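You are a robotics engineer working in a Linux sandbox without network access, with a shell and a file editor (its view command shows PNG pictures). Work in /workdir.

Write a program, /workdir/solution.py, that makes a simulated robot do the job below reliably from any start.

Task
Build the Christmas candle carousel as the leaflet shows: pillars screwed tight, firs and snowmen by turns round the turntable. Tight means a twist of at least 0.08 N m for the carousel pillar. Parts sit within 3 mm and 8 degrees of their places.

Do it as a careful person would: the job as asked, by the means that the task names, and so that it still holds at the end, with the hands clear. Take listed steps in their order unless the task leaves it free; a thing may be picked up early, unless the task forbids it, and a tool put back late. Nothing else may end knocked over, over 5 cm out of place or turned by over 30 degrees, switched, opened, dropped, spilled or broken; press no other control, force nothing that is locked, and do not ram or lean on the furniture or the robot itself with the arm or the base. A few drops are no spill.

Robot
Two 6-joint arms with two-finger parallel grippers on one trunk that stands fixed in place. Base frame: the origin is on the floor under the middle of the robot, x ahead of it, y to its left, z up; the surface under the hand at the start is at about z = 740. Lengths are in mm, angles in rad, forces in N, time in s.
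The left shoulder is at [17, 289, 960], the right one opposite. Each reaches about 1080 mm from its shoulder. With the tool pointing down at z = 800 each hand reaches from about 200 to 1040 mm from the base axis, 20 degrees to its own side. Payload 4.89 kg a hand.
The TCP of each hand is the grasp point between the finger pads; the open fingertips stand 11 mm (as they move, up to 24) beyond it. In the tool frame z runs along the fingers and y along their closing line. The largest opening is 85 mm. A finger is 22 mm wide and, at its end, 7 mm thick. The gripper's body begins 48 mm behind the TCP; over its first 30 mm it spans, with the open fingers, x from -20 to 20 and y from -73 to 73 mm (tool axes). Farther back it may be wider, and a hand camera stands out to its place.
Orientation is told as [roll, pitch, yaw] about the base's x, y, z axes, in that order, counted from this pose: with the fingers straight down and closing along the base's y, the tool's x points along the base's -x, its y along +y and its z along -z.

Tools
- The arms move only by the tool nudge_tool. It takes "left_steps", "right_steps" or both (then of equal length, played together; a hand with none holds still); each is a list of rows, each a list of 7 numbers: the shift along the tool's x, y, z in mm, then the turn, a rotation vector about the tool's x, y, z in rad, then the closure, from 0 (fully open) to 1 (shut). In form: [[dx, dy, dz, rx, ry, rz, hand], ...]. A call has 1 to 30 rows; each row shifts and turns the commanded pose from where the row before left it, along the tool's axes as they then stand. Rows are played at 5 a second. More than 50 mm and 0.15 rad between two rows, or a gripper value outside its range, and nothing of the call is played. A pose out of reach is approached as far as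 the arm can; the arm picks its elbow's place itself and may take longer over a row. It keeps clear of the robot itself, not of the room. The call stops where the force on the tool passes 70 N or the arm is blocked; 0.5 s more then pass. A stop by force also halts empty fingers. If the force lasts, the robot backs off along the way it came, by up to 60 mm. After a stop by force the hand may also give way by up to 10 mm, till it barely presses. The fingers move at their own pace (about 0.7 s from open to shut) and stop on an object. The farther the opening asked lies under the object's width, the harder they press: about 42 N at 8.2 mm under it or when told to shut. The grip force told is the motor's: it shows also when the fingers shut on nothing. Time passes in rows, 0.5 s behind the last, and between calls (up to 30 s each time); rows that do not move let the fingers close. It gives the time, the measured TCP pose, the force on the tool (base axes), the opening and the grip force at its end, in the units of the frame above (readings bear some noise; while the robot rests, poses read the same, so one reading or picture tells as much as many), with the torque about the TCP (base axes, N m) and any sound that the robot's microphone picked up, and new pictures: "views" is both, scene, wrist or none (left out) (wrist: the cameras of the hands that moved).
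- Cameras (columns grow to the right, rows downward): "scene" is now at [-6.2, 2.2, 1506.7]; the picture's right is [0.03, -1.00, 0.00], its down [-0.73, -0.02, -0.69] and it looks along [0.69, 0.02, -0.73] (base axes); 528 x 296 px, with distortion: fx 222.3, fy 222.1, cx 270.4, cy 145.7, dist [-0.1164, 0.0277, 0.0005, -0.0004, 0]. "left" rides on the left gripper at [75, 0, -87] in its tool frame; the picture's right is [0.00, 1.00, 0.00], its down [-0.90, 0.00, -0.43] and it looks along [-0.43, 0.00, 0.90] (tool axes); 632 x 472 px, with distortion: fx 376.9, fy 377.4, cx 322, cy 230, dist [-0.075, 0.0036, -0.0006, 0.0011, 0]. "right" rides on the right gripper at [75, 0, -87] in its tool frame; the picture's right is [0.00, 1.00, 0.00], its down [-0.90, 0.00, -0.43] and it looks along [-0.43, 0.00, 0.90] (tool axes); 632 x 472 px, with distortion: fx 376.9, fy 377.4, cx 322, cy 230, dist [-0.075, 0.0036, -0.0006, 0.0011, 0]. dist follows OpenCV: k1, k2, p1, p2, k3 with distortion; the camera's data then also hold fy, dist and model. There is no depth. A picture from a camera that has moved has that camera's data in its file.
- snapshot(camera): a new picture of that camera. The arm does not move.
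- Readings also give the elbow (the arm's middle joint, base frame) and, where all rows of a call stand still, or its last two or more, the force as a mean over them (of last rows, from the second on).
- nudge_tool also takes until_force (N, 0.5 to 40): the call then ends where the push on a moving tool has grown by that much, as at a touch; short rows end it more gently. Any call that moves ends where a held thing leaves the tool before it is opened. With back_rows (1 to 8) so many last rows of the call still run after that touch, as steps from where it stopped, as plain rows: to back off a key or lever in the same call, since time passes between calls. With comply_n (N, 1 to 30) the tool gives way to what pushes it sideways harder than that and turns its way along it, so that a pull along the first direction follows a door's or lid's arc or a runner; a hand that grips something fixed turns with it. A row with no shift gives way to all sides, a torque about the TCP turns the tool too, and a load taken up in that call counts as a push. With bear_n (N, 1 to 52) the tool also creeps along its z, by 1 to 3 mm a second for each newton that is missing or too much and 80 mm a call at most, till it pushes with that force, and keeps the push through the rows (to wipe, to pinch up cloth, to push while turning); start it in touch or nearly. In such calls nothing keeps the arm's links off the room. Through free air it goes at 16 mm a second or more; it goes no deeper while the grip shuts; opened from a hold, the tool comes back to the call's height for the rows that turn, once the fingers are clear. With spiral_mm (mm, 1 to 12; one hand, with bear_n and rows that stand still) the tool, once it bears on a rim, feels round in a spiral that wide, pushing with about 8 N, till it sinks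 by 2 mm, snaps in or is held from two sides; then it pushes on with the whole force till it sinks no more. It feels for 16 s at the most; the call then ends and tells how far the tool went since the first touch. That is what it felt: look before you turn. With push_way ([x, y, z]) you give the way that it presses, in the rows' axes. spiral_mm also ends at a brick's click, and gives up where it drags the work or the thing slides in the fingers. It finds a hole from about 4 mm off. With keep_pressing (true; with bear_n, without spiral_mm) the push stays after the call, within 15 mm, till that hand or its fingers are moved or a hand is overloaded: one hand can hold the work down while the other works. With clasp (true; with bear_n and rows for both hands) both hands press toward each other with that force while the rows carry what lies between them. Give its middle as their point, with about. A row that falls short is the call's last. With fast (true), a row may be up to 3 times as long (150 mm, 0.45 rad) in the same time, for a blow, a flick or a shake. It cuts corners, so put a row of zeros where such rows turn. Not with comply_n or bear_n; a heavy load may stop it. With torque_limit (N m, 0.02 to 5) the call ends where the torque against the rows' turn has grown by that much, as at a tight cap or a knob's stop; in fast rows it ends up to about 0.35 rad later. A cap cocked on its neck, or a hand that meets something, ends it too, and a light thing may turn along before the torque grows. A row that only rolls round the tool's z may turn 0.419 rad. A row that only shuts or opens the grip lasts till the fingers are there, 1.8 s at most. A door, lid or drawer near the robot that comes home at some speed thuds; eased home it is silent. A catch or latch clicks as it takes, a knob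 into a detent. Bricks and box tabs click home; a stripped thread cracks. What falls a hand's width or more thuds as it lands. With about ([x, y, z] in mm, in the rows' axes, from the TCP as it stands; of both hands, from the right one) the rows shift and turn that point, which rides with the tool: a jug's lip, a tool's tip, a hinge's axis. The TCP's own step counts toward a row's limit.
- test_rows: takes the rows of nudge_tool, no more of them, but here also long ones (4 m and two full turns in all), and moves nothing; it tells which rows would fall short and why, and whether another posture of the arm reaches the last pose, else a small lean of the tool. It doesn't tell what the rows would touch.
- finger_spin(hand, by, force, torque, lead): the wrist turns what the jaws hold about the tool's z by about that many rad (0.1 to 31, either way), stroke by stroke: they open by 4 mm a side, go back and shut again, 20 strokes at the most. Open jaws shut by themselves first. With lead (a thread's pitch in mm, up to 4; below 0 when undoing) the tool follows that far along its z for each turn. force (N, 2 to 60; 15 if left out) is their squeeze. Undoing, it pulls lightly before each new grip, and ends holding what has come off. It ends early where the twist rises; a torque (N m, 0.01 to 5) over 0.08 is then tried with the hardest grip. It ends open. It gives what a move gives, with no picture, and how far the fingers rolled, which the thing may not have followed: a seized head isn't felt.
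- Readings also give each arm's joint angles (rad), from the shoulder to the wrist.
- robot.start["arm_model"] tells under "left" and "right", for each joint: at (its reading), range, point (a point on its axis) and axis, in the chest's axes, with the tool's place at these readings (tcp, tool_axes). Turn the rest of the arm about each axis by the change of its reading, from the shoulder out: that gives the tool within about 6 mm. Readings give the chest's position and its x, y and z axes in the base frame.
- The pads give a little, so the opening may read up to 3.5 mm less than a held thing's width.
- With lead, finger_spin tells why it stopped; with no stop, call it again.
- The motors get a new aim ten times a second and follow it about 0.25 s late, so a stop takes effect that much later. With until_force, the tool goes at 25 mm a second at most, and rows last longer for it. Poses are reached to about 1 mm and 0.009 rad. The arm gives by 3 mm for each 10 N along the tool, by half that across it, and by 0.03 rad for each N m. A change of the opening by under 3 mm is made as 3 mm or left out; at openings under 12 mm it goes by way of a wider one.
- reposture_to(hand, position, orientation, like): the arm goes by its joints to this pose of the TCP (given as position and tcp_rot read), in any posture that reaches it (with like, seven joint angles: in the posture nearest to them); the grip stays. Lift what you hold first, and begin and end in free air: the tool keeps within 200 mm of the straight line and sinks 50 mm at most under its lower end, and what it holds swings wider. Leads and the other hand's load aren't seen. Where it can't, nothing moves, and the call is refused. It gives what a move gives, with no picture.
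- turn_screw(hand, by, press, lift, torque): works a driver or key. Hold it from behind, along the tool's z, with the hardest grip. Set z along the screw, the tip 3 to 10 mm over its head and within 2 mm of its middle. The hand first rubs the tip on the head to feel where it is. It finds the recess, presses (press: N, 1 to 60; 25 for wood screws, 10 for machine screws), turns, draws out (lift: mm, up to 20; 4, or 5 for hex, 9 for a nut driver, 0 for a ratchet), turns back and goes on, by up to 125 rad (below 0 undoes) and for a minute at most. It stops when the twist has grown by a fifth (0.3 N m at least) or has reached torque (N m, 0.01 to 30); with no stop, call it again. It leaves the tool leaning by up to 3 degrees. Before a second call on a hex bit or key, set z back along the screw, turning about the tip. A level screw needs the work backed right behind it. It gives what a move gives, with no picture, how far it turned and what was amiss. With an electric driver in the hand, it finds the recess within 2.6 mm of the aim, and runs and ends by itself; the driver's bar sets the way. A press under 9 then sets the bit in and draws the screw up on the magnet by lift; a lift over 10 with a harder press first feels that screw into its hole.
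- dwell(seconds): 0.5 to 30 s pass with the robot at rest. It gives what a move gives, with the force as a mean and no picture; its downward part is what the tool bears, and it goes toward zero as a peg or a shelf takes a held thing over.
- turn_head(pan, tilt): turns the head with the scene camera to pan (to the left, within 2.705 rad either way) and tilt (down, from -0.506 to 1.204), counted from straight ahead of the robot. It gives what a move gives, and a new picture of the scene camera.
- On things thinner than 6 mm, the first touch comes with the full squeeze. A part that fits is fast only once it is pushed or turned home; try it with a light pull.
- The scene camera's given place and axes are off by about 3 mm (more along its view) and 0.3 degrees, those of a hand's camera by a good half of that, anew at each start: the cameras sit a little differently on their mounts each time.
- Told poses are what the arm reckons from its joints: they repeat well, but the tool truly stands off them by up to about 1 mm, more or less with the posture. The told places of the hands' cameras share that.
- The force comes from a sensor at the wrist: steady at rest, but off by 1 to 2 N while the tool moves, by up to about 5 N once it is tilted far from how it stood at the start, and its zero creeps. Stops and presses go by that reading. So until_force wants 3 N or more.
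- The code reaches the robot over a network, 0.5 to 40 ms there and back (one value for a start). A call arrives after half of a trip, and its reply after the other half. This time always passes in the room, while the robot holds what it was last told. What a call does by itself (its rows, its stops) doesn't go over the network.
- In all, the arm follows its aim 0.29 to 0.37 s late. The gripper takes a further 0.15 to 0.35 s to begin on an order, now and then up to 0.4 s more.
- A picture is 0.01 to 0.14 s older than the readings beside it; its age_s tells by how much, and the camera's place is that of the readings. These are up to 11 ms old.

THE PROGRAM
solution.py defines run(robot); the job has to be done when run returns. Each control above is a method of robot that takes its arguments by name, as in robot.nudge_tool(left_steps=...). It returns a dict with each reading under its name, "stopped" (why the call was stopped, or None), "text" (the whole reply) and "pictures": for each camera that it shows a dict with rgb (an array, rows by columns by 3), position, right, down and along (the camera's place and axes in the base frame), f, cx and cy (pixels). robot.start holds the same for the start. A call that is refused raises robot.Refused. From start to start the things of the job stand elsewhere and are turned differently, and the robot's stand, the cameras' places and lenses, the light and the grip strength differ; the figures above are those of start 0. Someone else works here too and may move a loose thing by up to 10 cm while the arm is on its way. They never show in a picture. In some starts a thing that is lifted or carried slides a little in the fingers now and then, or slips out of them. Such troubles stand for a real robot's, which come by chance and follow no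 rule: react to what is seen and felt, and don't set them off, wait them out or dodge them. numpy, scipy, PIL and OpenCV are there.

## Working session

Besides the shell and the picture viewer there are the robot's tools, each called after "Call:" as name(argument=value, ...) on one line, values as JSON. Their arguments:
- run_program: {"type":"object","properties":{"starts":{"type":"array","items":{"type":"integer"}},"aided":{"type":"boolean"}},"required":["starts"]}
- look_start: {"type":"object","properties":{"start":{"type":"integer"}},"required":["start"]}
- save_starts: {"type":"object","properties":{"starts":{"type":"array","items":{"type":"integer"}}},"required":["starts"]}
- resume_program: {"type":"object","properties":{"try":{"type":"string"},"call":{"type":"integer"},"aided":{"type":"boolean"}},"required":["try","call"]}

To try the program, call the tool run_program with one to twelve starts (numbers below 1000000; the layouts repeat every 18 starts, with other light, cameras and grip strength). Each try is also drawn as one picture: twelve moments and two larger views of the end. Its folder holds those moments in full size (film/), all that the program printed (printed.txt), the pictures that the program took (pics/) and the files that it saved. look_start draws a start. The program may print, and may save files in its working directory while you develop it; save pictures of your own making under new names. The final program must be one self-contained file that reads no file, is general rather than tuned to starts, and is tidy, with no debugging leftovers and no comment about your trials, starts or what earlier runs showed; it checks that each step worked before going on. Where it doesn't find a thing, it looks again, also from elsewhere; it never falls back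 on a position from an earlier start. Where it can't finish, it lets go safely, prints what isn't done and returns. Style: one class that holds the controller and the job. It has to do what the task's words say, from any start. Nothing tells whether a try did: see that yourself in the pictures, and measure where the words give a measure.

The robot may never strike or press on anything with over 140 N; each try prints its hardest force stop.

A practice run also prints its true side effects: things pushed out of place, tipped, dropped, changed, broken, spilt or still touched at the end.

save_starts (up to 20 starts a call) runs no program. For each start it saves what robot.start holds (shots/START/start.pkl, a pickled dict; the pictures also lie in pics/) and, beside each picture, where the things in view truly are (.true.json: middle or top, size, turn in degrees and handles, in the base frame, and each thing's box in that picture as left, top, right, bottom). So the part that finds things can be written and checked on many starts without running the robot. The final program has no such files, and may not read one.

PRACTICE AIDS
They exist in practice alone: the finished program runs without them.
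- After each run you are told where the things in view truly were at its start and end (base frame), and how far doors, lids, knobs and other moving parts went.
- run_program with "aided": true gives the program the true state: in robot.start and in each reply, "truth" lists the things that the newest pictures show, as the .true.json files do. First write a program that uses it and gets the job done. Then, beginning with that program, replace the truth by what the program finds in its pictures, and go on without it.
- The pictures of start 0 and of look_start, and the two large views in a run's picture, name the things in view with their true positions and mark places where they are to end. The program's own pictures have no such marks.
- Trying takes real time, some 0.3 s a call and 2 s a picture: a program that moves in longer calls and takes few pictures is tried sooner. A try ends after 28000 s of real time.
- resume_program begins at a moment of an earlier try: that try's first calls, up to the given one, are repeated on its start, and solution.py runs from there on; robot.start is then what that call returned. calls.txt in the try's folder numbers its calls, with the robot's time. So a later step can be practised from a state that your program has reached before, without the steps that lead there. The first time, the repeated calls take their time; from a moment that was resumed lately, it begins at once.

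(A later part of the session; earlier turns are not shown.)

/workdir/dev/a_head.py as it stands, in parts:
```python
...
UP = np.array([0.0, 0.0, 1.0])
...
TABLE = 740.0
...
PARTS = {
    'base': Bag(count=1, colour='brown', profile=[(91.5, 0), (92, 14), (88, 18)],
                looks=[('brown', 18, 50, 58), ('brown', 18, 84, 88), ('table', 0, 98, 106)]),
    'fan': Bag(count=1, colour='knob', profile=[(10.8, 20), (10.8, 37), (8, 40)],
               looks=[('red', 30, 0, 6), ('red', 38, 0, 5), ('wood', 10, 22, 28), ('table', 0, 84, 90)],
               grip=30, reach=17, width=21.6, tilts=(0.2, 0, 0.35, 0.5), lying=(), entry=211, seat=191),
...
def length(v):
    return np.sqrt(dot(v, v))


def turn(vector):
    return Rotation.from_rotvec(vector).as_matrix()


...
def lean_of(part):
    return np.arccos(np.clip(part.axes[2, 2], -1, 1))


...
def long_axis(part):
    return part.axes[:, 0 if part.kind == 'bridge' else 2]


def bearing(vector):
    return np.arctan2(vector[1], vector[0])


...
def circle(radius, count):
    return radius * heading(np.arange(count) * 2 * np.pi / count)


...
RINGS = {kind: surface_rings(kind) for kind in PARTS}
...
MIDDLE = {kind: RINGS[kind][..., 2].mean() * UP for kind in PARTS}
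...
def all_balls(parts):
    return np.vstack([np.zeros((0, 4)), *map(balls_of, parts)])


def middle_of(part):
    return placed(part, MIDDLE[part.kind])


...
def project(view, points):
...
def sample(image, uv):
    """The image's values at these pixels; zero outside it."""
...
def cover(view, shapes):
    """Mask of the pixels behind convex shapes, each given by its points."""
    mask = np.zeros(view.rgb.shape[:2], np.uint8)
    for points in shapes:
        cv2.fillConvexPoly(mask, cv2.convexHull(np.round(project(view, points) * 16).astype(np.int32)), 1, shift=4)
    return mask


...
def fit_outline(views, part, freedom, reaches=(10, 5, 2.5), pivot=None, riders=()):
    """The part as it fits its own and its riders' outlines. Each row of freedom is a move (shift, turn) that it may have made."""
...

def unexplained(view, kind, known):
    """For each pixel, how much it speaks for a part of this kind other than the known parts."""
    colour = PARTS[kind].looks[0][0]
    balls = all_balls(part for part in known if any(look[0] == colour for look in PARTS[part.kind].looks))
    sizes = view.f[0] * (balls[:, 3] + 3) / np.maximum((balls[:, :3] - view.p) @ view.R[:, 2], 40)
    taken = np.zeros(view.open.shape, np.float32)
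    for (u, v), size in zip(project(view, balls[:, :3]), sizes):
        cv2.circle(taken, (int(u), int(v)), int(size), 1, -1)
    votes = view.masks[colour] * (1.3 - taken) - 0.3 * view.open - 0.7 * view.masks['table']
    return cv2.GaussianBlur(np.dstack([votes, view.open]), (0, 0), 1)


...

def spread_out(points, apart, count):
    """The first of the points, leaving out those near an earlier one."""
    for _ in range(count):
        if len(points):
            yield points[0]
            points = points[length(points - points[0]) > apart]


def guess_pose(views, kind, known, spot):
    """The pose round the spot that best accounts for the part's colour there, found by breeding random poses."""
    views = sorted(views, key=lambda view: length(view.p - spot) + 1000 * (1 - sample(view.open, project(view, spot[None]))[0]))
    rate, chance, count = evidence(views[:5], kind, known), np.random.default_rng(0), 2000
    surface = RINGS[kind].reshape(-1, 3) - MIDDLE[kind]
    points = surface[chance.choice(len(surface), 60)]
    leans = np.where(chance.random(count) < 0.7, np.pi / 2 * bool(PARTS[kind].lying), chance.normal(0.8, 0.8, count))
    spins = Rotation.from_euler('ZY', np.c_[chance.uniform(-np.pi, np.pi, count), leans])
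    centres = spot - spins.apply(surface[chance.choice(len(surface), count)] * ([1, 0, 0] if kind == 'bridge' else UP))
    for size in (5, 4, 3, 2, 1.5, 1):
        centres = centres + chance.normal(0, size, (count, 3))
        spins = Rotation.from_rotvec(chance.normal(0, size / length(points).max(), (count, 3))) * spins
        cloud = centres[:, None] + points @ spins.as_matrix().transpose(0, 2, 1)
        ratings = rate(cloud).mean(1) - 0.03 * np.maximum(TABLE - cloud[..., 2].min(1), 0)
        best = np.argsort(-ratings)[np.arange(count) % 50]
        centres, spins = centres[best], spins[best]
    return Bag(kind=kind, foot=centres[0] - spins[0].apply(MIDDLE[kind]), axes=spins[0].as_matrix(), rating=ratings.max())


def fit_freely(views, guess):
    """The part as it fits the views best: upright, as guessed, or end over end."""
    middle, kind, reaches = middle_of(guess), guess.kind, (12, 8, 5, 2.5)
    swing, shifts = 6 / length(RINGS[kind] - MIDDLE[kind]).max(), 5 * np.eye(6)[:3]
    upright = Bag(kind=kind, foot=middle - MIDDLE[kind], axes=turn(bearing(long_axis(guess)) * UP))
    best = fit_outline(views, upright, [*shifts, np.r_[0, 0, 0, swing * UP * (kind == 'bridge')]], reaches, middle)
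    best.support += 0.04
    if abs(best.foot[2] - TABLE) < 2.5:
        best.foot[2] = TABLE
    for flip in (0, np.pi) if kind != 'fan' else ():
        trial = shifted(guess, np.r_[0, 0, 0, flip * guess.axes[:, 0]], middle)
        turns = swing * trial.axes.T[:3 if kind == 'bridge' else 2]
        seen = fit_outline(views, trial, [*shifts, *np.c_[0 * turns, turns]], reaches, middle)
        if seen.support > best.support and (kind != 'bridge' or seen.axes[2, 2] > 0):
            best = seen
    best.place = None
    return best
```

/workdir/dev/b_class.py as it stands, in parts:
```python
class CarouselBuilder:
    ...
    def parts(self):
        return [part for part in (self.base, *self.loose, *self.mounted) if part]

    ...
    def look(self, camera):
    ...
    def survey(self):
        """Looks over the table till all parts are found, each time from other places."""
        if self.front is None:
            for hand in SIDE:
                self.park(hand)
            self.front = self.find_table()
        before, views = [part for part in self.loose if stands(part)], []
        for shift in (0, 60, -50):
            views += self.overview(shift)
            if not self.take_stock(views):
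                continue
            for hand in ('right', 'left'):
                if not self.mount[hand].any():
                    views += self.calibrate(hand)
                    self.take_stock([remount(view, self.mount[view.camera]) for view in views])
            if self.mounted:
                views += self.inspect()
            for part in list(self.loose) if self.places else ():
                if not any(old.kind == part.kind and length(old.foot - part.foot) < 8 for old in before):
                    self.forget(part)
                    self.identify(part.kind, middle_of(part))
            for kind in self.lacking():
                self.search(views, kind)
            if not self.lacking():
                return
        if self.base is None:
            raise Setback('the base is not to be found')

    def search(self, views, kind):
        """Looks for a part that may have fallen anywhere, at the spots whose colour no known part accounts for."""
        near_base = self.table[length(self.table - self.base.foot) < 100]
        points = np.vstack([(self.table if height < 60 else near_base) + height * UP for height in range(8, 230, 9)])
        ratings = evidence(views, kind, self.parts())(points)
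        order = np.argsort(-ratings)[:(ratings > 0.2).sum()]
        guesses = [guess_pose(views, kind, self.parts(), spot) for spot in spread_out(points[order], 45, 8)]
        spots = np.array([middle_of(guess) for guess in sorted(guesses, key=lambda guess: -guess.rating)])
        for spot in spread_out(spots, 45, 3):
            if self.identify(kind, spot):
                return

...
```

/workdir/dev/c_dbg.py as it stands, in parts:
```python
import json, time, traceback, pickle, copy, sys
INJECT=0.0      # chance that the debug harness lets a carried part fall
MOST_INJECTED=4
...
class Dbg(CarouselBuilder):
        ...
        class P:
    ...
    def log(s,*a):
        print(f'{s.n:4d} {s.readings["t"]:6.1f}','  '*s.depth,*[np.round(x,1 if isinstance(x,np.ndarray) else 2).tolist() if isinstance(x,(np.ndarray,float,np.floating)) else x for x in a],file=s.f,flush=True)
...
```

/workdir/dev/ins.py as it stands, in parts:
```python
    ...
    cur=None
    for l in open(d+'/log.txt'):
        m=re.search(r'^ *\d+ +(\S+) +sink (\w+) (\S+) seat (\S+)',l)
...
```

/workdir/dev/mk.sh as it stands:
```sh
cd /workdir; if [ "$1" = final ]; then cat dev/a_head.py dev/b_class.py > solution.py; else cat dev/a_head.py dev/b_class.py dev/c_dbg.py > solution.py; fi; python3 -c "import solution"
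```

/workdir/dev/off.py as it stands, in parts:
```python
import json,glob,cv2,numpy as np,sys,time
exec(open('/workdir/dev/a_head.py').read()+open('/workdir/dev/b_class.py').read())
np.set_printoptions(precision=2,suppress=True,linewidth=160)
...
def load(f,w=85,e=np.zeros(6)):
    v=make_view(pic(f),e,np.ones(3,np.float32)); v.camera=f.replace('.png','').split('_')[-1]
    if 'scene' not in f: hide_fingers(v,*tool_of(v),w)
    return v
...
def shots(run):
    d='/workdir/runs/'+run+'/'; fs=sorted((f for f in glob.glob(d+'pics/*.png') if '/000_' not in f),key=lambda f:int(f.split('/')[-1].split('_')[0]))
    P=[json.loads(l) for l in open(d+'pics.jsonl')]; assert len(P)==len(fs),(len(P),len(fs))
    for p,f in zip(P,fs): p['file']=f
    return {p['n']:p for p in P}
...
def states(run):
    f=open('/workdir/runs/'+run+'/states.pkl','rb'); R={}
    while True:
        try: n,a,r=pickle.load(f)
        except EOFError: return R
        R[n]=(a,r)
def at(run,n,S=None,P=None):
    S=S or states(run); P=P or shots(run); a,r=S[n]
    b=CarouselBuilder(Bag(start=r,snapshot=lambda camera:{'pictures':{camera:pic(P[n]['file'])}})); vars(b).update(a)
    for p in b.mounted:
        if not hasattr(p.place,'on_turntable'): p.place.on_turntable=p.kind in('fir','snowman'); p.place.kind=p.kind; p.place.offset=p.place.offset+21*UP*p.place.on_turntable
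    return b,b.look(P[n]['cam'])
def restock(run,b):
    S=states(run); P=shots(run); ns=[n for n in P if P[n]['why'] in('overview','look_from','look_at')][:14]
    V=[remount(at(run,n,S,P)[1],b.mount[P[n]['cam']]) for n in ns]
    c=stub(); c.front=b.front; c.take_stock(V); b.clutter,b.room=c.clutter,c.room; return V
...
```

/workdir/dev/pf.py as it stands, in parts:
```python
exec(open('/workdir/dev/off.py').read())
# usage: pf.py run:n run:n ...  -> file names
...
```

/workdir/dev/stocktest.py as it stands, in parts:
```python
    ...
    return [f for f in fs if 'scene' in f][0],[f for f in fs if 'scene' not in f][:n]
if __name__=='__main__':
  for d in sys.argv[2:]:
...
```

View /tmp/a.png

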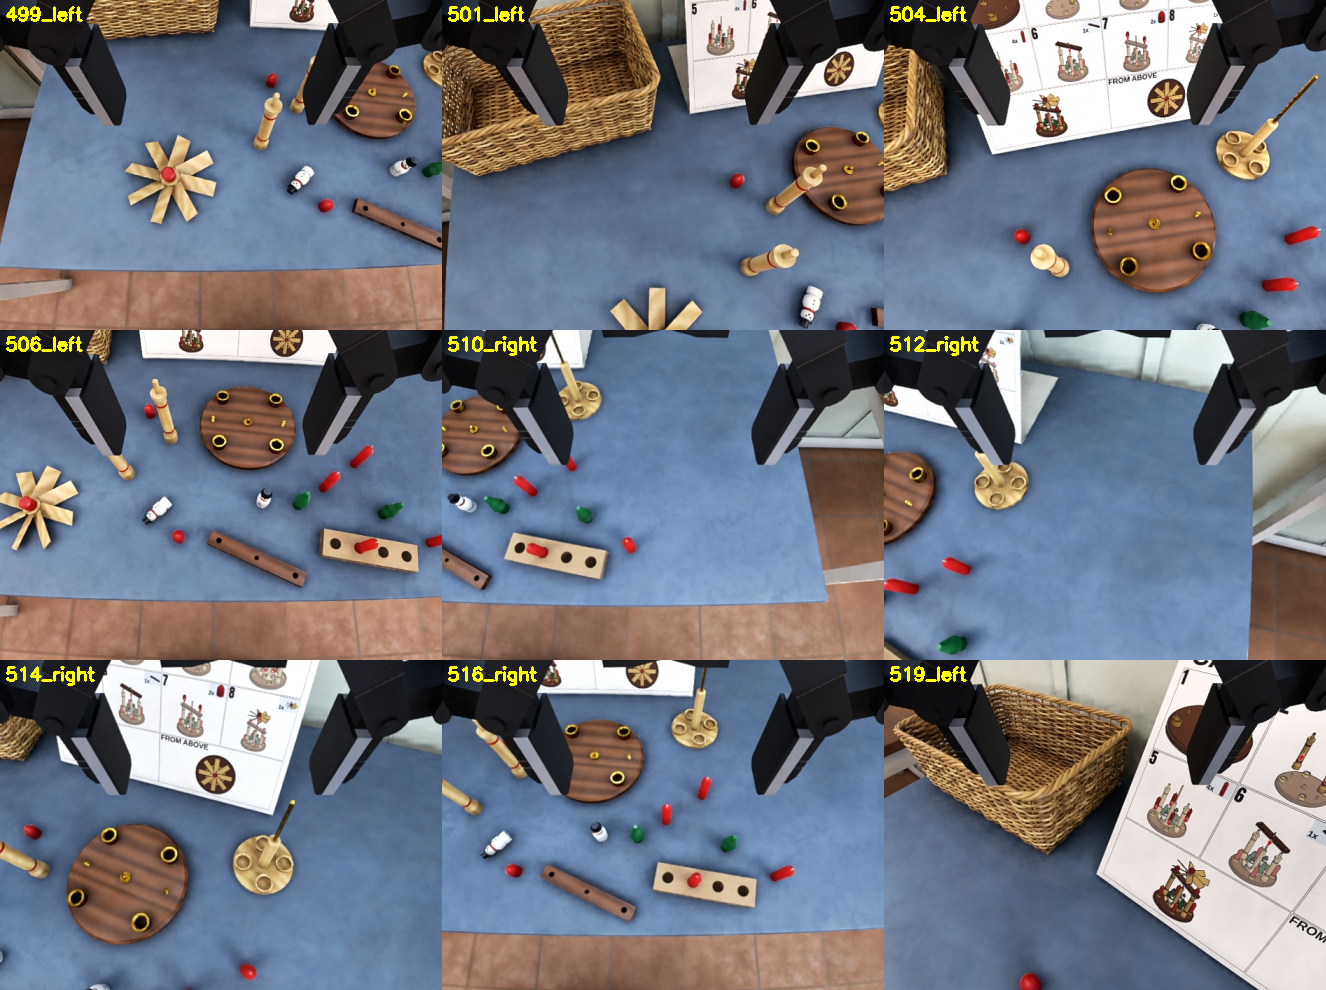

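```bash
cd /workdir; python3 - <<'EOF'
import re
a=open('dev/a_head.py').read()
old=a[a.index('def unexplained('):a.index('def spread_out(')]
new='''def unexplained(view, kind, known, table):
    """For each pixel, how much it speaks for a part of this kind other than the known parts, and whether it counts."""
    colour = PARTS[kind].looks[0][0]
    balls = all_balls(part for part in known if any(look[0] == colour for look in PARTS[part.kind].looks))
    sizes = view.f[0] * (balls[:, 3] + 3) / np.maximum((balls[:, :3] - view.p) @ view.R[:, 2], 40)
    taken = np.zeros(view.open.shape, np.float32)
    for (u, v), size in zip(project(view, balls[:, :3]), sizes):
        cv2.circle(taken, (int(u), int(v)), int(size), 1, -1)
    blobs = ndimage.label(view.masks[colour] > taken)[0]
    largest = 5 * np.sort(np.ptp(RINGS[kind], axis=(0, 1)))[1:].prod() * (view.f[0] / (view.p[2] - TABLE)) ** 2
    taken[(np.bincount(blobs.ravel())[blobs] > largest) | (cover(view, [table[::7]]) == 0)] = 1
    votes = view.masks[colour] * (1.3 - taken) - 0.3 * view.open - 0.7 * view.masks['table']
    return cv2.GaussianBlur(np.dstack([votes, view.open]), (0, 0), 1)


def evidence(views, kind, known, table):
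    """A function that tells how well the views agree that an unknown part of this kind fills given points."""
    images = [unexplained(view, kind, known, table) for view in views]

    def rate(points):
        total = sum(sample(image, project(view, points)) for view, image in zip(views, images))
        return total[..., 0] / (total[..., 1] + 0.6)
    return rate


'''
a=a.replace(old,new)
a=a.replace('''def guess_pose(views, kind, known, spot):''','''def guess_pose(views, kind, known, table, spot):''')
a=a.replace("evidence(views[:5], kind, known), np","evidence(views[:5], kind, known, table), np")
open('dev/a_head.py','w').write(a)
b=open('dev/b_class.py').read()
b=b.replace("evidence(views, kind, self.parts())(points)","evidence(views, kind, self.parts(), self.table)(points)")
b=b.replace("guess_pose(views, kind, self.parts(), spot)","guess_pose(views, kind, self.parts(), self.table, spot)")
open('dev/b_class.py','w').write(b)
EOF
cat > dev/stest.py <<'EOF'
# offline replay of search / identify: stest.py run
exec(open('/workdir/dev/off.py').read())
def replay(run,only=None,first=3):
    S=states(run); P=shots(run); ns=list(P); table,room=pickle.load(open('/workdir/runs/'+run+'/room.pkl','rb'))
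    import re
    L=open('/workdir/runs/'+run+'/log.txt').read().split('\n'); cnt={}
    for l in L:
        m=re.match(r' *(\d+) +\S+ +(search|identify) (\w+) (\[.*?\])',l)
        if not m: continue
        n=int(m[1]); kind=m[3]
        if only and kind not in only: continue
        cnt[m[2],kind]=cnt.get((m[2],kind),0)+1
        if cnt[m[2],kind]>first: continue
        if m[2]=='identify':
            k=[q for q in ns if q<=n][-3:]; spot=np.array(eval(m[4])); b=at(run,k[-1],S,P)[0]; V=[at(run,q,S,P)[1] for q in k]
            t=time.time(); g=guess_pose(V,kind,b.parts(),table,spot); p=fit_freely(V,g)
            T=[t for q in k for t in P[q]['truth'] if kind in t['name']]; tr=min(T,key=lambda t:length(np.array(t['centre'])-spot)) if T else None
            print(run,n,'identify',kind,spot,'->',middle_of(p),'lean %.0f sup %.2f'%(np.degrees(lean_of(p)),p.support),tr and (tr['centre'],tr['tilt']),'%.1fs'%(time.time()-t))
        else:
            k=[q for q in ns if q<=n and P[q]['whys'][1:2]==['overview'] or q<=n and 'overview' in P[q]['whys']][-8:]
            nxt=[q for q in ns if q>n][0]; b=at(run,nxt,S,P)[0]; b.table=table; V=[at(run,q,S,P)[1] for q in k]
            out=[]; b.identify=lambda kind,spot: out.append(spot.round().tolist())
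            t=time.time(); b.search(V,kind)
            T={tuple(t['centre']):t['tilt'] for q in k for t in P[q]['truth'] if kind in t['name']}
            print(run,n,'search',kind,out,T,'%.1fs'%(time.time()-t))
if __name__=='__main__':
    for a in sys.argv[1:]:
        r,_,o=a.partition(':'); replay(r,o.split(',') if o else None,1)
EOF
python3 dev/stest.py 016_start37 016_start41 016_start36 016_start38 016_start39 016_start40 016_start43 2>&1 | cut -c1-250
```

```text
016_start37 70 identify bridge [572.5  25.  746. ] -> [572.1   24.06 746.  ] lean 0 sup 0.85 ([572.0, 26.0, 746.0], 0) 2.0s
016_start37 70 search bridge [[571.0, 19.0, 750.0], [551.0, 9.0, 821.0], [981.0, 143.0, 813.0]] {(572.0, 26.0, 746.0): 0} 4.7s
016_start37 222 identify finial [680.   97.5 754.4] -> [680.08  98.98 751.27] lean 68 sup 0.66 ([680.0, 101.0, 750.0], 90) 1.1s
016_start37 397 search fir [[712.0, -125.0, 750.0], [1016.0, 143.0, 780.0]] {(665.0, -53.0, 768.0): 0, (711.0, -123.0, 750.0): 102} 2.4s
016_start37 404 identify fir [ 711.9 -124.5  750.4] -> [ 711.57 -123.39  749.47] lean 102 sup 0.81 ([711.0, -123.0, 750.0], 102) 1.0s
016_start37 472 identify snowman [1005.   245.   767.8] -> [1013.19  211.38  749.92] lean 94 sup 0.24 ([648.0, 191.0, 751.0], 90) 1.3s
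016_start37 472 search snowman [[648.0, 190.0, 750.0], [625.0, 427.0, 763.0], [563.0, -170.0, 750.0]] {(648.0, 191.0, 751.0): 90, (668.0, 11.0, 767.0): 0} 4.9s
016_start41 66 identify finial [815.  172.5 754.4] -> [814.88 172.02 754.37] lean 0 sup 0.96 ([815.0, 171.0, 754.0], 0) 0.9s
016_start41 103 identify bridge [637.5 -12.5 746. ] -> [636.12 -13.17 746.  ] lean 0 sup 1.01 ([637.0, -13.0, 746.0], 180) 1.3s
016_start41 103 search bridge [[640.0, -15.0, 748.0], [1016.0, -220.0, 819.0], [1017.0, -28.0, 820.0]] {(637.0, -13.0, 746.0): 180} 4.3s
016_start41 242 identify turntable [ 932.5 -187.5  833.8] -> [ 931.22 -188.19  833.82] lean 0 sup 0.92 ([932.0, -189.0, 835.0], 0) 2.6s
016_start41 405 identify candle [ 707.5 -210.   771.1] -> [ 706.52 -208.67  771.13] lean 0 sup 0.96 ([707.0, -209.0, 771.0], 0) 1.0s
016_start36 71 identify turntable [ 825.  -262.5  833.8] -> [ 822.4  -264.19  833.82] lean 0 sup 0.98 ([822.0, -264.0, 835.0], 0) 2.1s
016_start36 102 search fir [[701.0, -201.0, 753.0], [654.0, -156.0, 830.0], [693.0, -153.0, 1004.0]] {(700.0, -202.0, 753.0): 84, (639.0, -362.0, 768.0): 0} 2.3s
016_start36 108 identify fir [ 700.3 -201.7  753.1] -> [ 700.16 -202.69  753.49] lean 85 sup 0.83 ([700.0, -202.0, 753.0], 84) 1.2s
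016_start36 160 identify pillar [870.  125.  814.9] -> [865.54 124.19 814.86] lean 0 sup 0.91 ([866.0, 124.0, 814.0], 0) 1.1s
016_start36 199 identify snowman [525.   37.5 767.8] -> [524.66  21.33 750.91] lean 90 sup 0.87 ([526.0, 22.0, 751.0], 90) 1.0s
016_start38 69 identify finial [660.    0.  754.4] -> [657.34  -1.45 750.32] lean 88 sup 0.90 ([656.0, -1.0, 750.0], 90) 1.2s
016_start38 129 search fir [[654.0, -28.0, 749.0], [683.0, 47.0, 930.0]] {(654.0, -28.0, 751.0): 102, (642.0, -274.0, 768.0): 0} 1.5s
016_start38 135 identify fir [654.3 -27.9 749.8] -> [654.32 -28.61 750.36] lean 101 sup 0.83 ([654.0, -28.0, 751.0], 102) 1.2s
016_start38 185 identify turntable [757.5 -95.  833.8] -> [757.   -97.26 833.82] lean 0 sup 0.89 ([757.0, -97.0, 835.0], 0) 2.5s
016_start38 216 search candle [[720.0, -110.0, 752.0], [843.0, 124.0, 943.0], [944.0, 129.0, 768.0]] {(511.0, -92.0, 775.0): 0, (720.0, -109.0, 753.0): 90, (650.0, -201.0, 771.0): 0, (567.0, -263.0, 771.0): 0} 2.5s
016_start38 222 identify candle [ 720.5 -110.1  751.9] -> [ 720.74 -109.39  753.01] lean 91 sup 0.88 ([720.0, -109.0, 753.0], 90) 0.9s
016_start39 71 identify turntable [ 767.5 -142.5  833.8] -> [ 766.29 -145.46  833.82] lean 0 sup 0.95 ([768.0, -146.0, 835.0], 0) 2.1s
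016_start39 111 identify pillar [857.5 177.5 814.9] -> [857.91 177.47 814.86] lean 0 sup 0.95 ([859.0, 178.0, 814.0], 0) 1.2s
016_start39 141 search candle [[657.0, -119.0, 748.0], [658.0, 200.0, 963.0], [970.0, 203.0, 776.0]] {(608.0, -19.0, 771.0): 0, (601.0, -60.0, 771.0): 0, (659.0, -119.0, 748.0): 90, (619.0, -292.0, 771.0): 0} 2.0s
016_start39 147 identify candle [ 656.8 -119.4  747.7] -> [ 657.35 -119.13  748.08] lean 89 sup 0.95 ([659.0, -119.0, 748.0], 90) 1.1s
016_start39 192 search fir [[864.0, 95.0, 751.0], [669.0, 91.0, 957.0], [771.0, 113.0, 971.0]] {(864.0, 95.0, 751.0): 102, (659.0, -246.0, 768.0): 0} 3.1s
016_start39 199 identify fir [864.3  95.1 751. ] -> [863.83  95.22 749.74] lean 102 sup 0.81 ([864.0, 95.0, 751.0], 102) 1.2s
016_start40 71 identify turntable [ 837.5 -167.5  833.8] -> [ 836.04 -168.03  833.82] lean 0 sup 0.98 ([835.0, -168.0, 835.0], 0) 1.9s
016_start40 110 identify finial [805.  187.5 754.4] -> [806.77 189.   750.73] lean 91 sup 0.93 ([806.0, 190.0, 750.0], 90) 1.0s
016_start40 196 search fir [[853.0, -103.0, 754.0], [832.0, 6.0, 967.0]] {(852.0, -102.0, 753.0): 84, (714.0, -327.0, 768.0): 0} 2.6s
016_start40 203 identify fir [ 853.4 -103.   754.1] -> [ 853.25 -102.85  753.22] lean 85 sup 0.76 ([852.0, -102.0, 753.0], 84) 1.3s
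016_start40 305 identify pillar [817.5 157.5 814.9] -> [817.08 157.33 814.86] lean 0 sup 0.94 ([816.0, 158.0, 814.0], 0) 1.3s
016_start43 63 search candle [[683.0, -190.0, 749.0], [610.0, -2.0, 988.0], [609.0, -64.0, 930.0]] {(490.0, -151.0, 771.0): 0, (683.0, -191.0, 748.0): 90, (482.0, -292.0, 771.0): 0, (535.0, -363.0, 771.0): 0} 3.6s
016_start43 69 identify candle [ 683.2 -190.4  749.2] -> [ 683.5  -189.67  748.04] lean 90 sup 0.96 ([683.0, -191.0, 748.0], 90) 1.1s
016_start43 117 identify bridge [525.  -5. 746.] -> [524.85  -3.42 746.  ] lean 0 sup 1.00 ([525.0, -4.0, 746.0], 0) 1.2s
016_start43 155 identify turntable [ 762.5 -240.   833.8] -> [ 759.27 -240.03  833.82] lean 0 sup 0.90 ([759.0, -241.0, 835.0], 0) 2.1s
016_start43 193 identify pillar [740.  172.5 814.9] -> [743.08 172.57 814.86] lean 0 sup 0.92 ([742.0, 172.0, 814.0], 0) 1.3s
```

```bash
cd /workdir; python3 - <<'EOF'
a=open('dev/a_head.py').read()
old=a[a.index('def fit_freely('):]
new='''def fit_freely(views, guess):
    """The part as it fits the views best: upright, lying level or leaning as guessed, either way round."""
    middle, kind, reaches = middle_of(guess), guess.kind, (12, 8, 5, 2.5)
    swing, shifts = 6 / length(RINGS[kind] - MIDDLE[kind]).max(), 5 * np.eye(6)[:3]
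    yaw, swivel = turn(bearing(long_axis(guess)) * UP), np.r_[0, 0, 0, swing * UP]
    trials = [(yaw, [swivel * (kind == 'bridge')], 0.04)]
    for flip in (0, np.pi) if PARTS[kind].lying else ():
        trials.append((yaw @ turn([0, np.pi / 2 + flip, 0]), [swivel], 0.02))
    for flip in (0, np.pi) if kind != 'fan' else ():
        axes = guess.axes @ turn([flip, 0, 0])
        trials.append((axes, np.c_[0 * axes, swing * axes.T][:3 if kind == 'bridge' else 2], 0))
    best = None
    for axes, turns, favour in trials:
        seen = fit_outline(views, Bag(kind=kind, foot=middle - axes @ MIDDLE[kind], axes=axes), [*shifts, *turns], reaches, middle)
        seen.support, seen.place = seen.support + favour, None
        if best is None or seen.support > best.support and (kind != 'bridge' or seen.axes[2, 2] > 0):
            best = seen
    if lean_of(best) < 0.001 and abs(best.foot[2] - TABLE) < 2.5:
        best.foot[2] = TABLE
    return best
'''
a=a.replace(old,new)
open('dev/a_head.py','w').write(a)
EOF
python3 - <<'EOF' 2>&1 | grep identify | cut -c1-200
import sys; sys.argv=['x']
exec(open('/workdir/dev/stest.py').read())
replay('016_start37',['finial','fir'],3); replay('016_start38',['finial','fir'],2); replay('016_start36',None,1); replay('016_start40',['fir','finial'],1); replay('016_start43',None,1)
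EOF
sed -i "s/^MODE=.*/MODE='full'/; s/^INJECT=0.0 /INJECT=0.15/; s/^MOST_INJECTED=.*/MOST_INJECTED=3/" dev/c_dbg.py; sh dev/mk.sh; grep -n "^INJECT\|^MODE\|^MOST_INJ" solution.py
```

```text
016_start37 222 identify finial [680.   97.5 754.4] -> [680.34  99.42 750.24] lean 90 sup 0.96 ([680.0, 101.0, 750.0], 90) 1.2s
016_start37 272 identify finial [680.   97.5 754.4] -> [680.53  99.34 749.98] lean 90 sup 0.95 ([680.0, 101.0, 750.0], 90) 1.3s
016_start37 321 identify finial [680.   97.5 754.4] -> [680.64  99.21 750.13] lean 90 sup 0.95 ([680.0, 101.0, 750.0], 90) 1.3s
016_start37 404 identify fir [ 711.9 -124.5  750.4] -> [ 711.57 -123.39  749.47] lean 102 sup 0.81 ([711.0, -123.0, 750.0], 102) 1.3s
016_start37 422 identify fir [ 655.7 -150.4  749.2] -> [ 653.39 -151.89  750.38] lean 101 sup 0.77 ([655.0, -151.0, 750.0], 102) 1.5s
016_start38 69 identify finial [660.    0.  754.4] -> [657.48  -1.39 750.18] lean 90 sup 0.92 ([656.0, -1.0, 750.0], 90) 1.1s
016_start38 87 identify finial [595.8  29.7 749.9] -> [595.55  30.81 751.21] lean 90 sup 0.95 ([595.0, 31.0, 750.0], 90) 1.0s
016_start38 135 identify fir [654.3 -27.9 749.8] -> [654.32 -28.61 750.36] lean 101 sup 0.83 ([654.0, -28.0, 751.0], 102) 1.4s
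016_start36 71 identify turntable [ 825.  -262.5  833.8] -> [ 822.4  -264.19  833.82] lean 0 sup 0.98 ([822.0, -264.0, 835.0], 0) 2.9s
016_start36 108 identify fir [ 700.3 -201.7  753.1] -> [ 700.16 -202.69  753.49] lean 85 sup 0.83 ([700.0, -202.0, 753.0], 84) 1.6s
016_start36 160 identify pillar [870.  125.  814.9] -> [865.54 124.19 814.86] lean 0 sup 0.91 ([866.0, 124.0, 814.0], 0) 1.8s
016_start36 199 identify snowman [525.   37.5 767.8] -> [524.67  21.29 750.9 ] lean 90 sup 0.90 ([526.0, 22.0, 751.0], 90) 1.5s
016_start40 110 identify finial [805.  187.5 754.4] -> [806.8  188.95 750.67] lean 90 sup 0.95 ([806.0, 190.0, 750.0], 90) 1.5s
016_start40 203 identify fir [ 853.4 -103.   754.1] -> [ 853.25 -102.85  753.22] lean 85 sup 0.76 ([852.0, -102.0, 753.0], 84) 1.5s
016_start43 69 identify candle [ 683.2 -190.4  749.2] -> [ 683.51 -189.67  748.05] lean 90 sup 0.97 ([683.0, -191.0, 748.0], 90) 1.7s
016_start43 117 identify bridge [525.  -5. 746.] -> [524.85  -3.42 746.  ] lean 0 sup 1.00 ([525.0, -4.0, 746.0], 0) 1.0s
016_start43 155 identify turntable [ 762.5 -240.   833.8] -> [ 759.27 -240.03  833.82] lean 0 sup 0.90 ([759.0, -241.0, 835.0], 0) 3.2s
016_start43 193 identify pillar [740.  172.5 814.9] -> [743.08 172.57 814.86] lean 0 sup 0.92 ([742.0, 172.0, 814.0], 0) 2.1s
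1558:INJECT=0.15     # chance that the debug harness lets a carried part fall
1559:MOST_INJECTED=3
1560:MODE='full'
```

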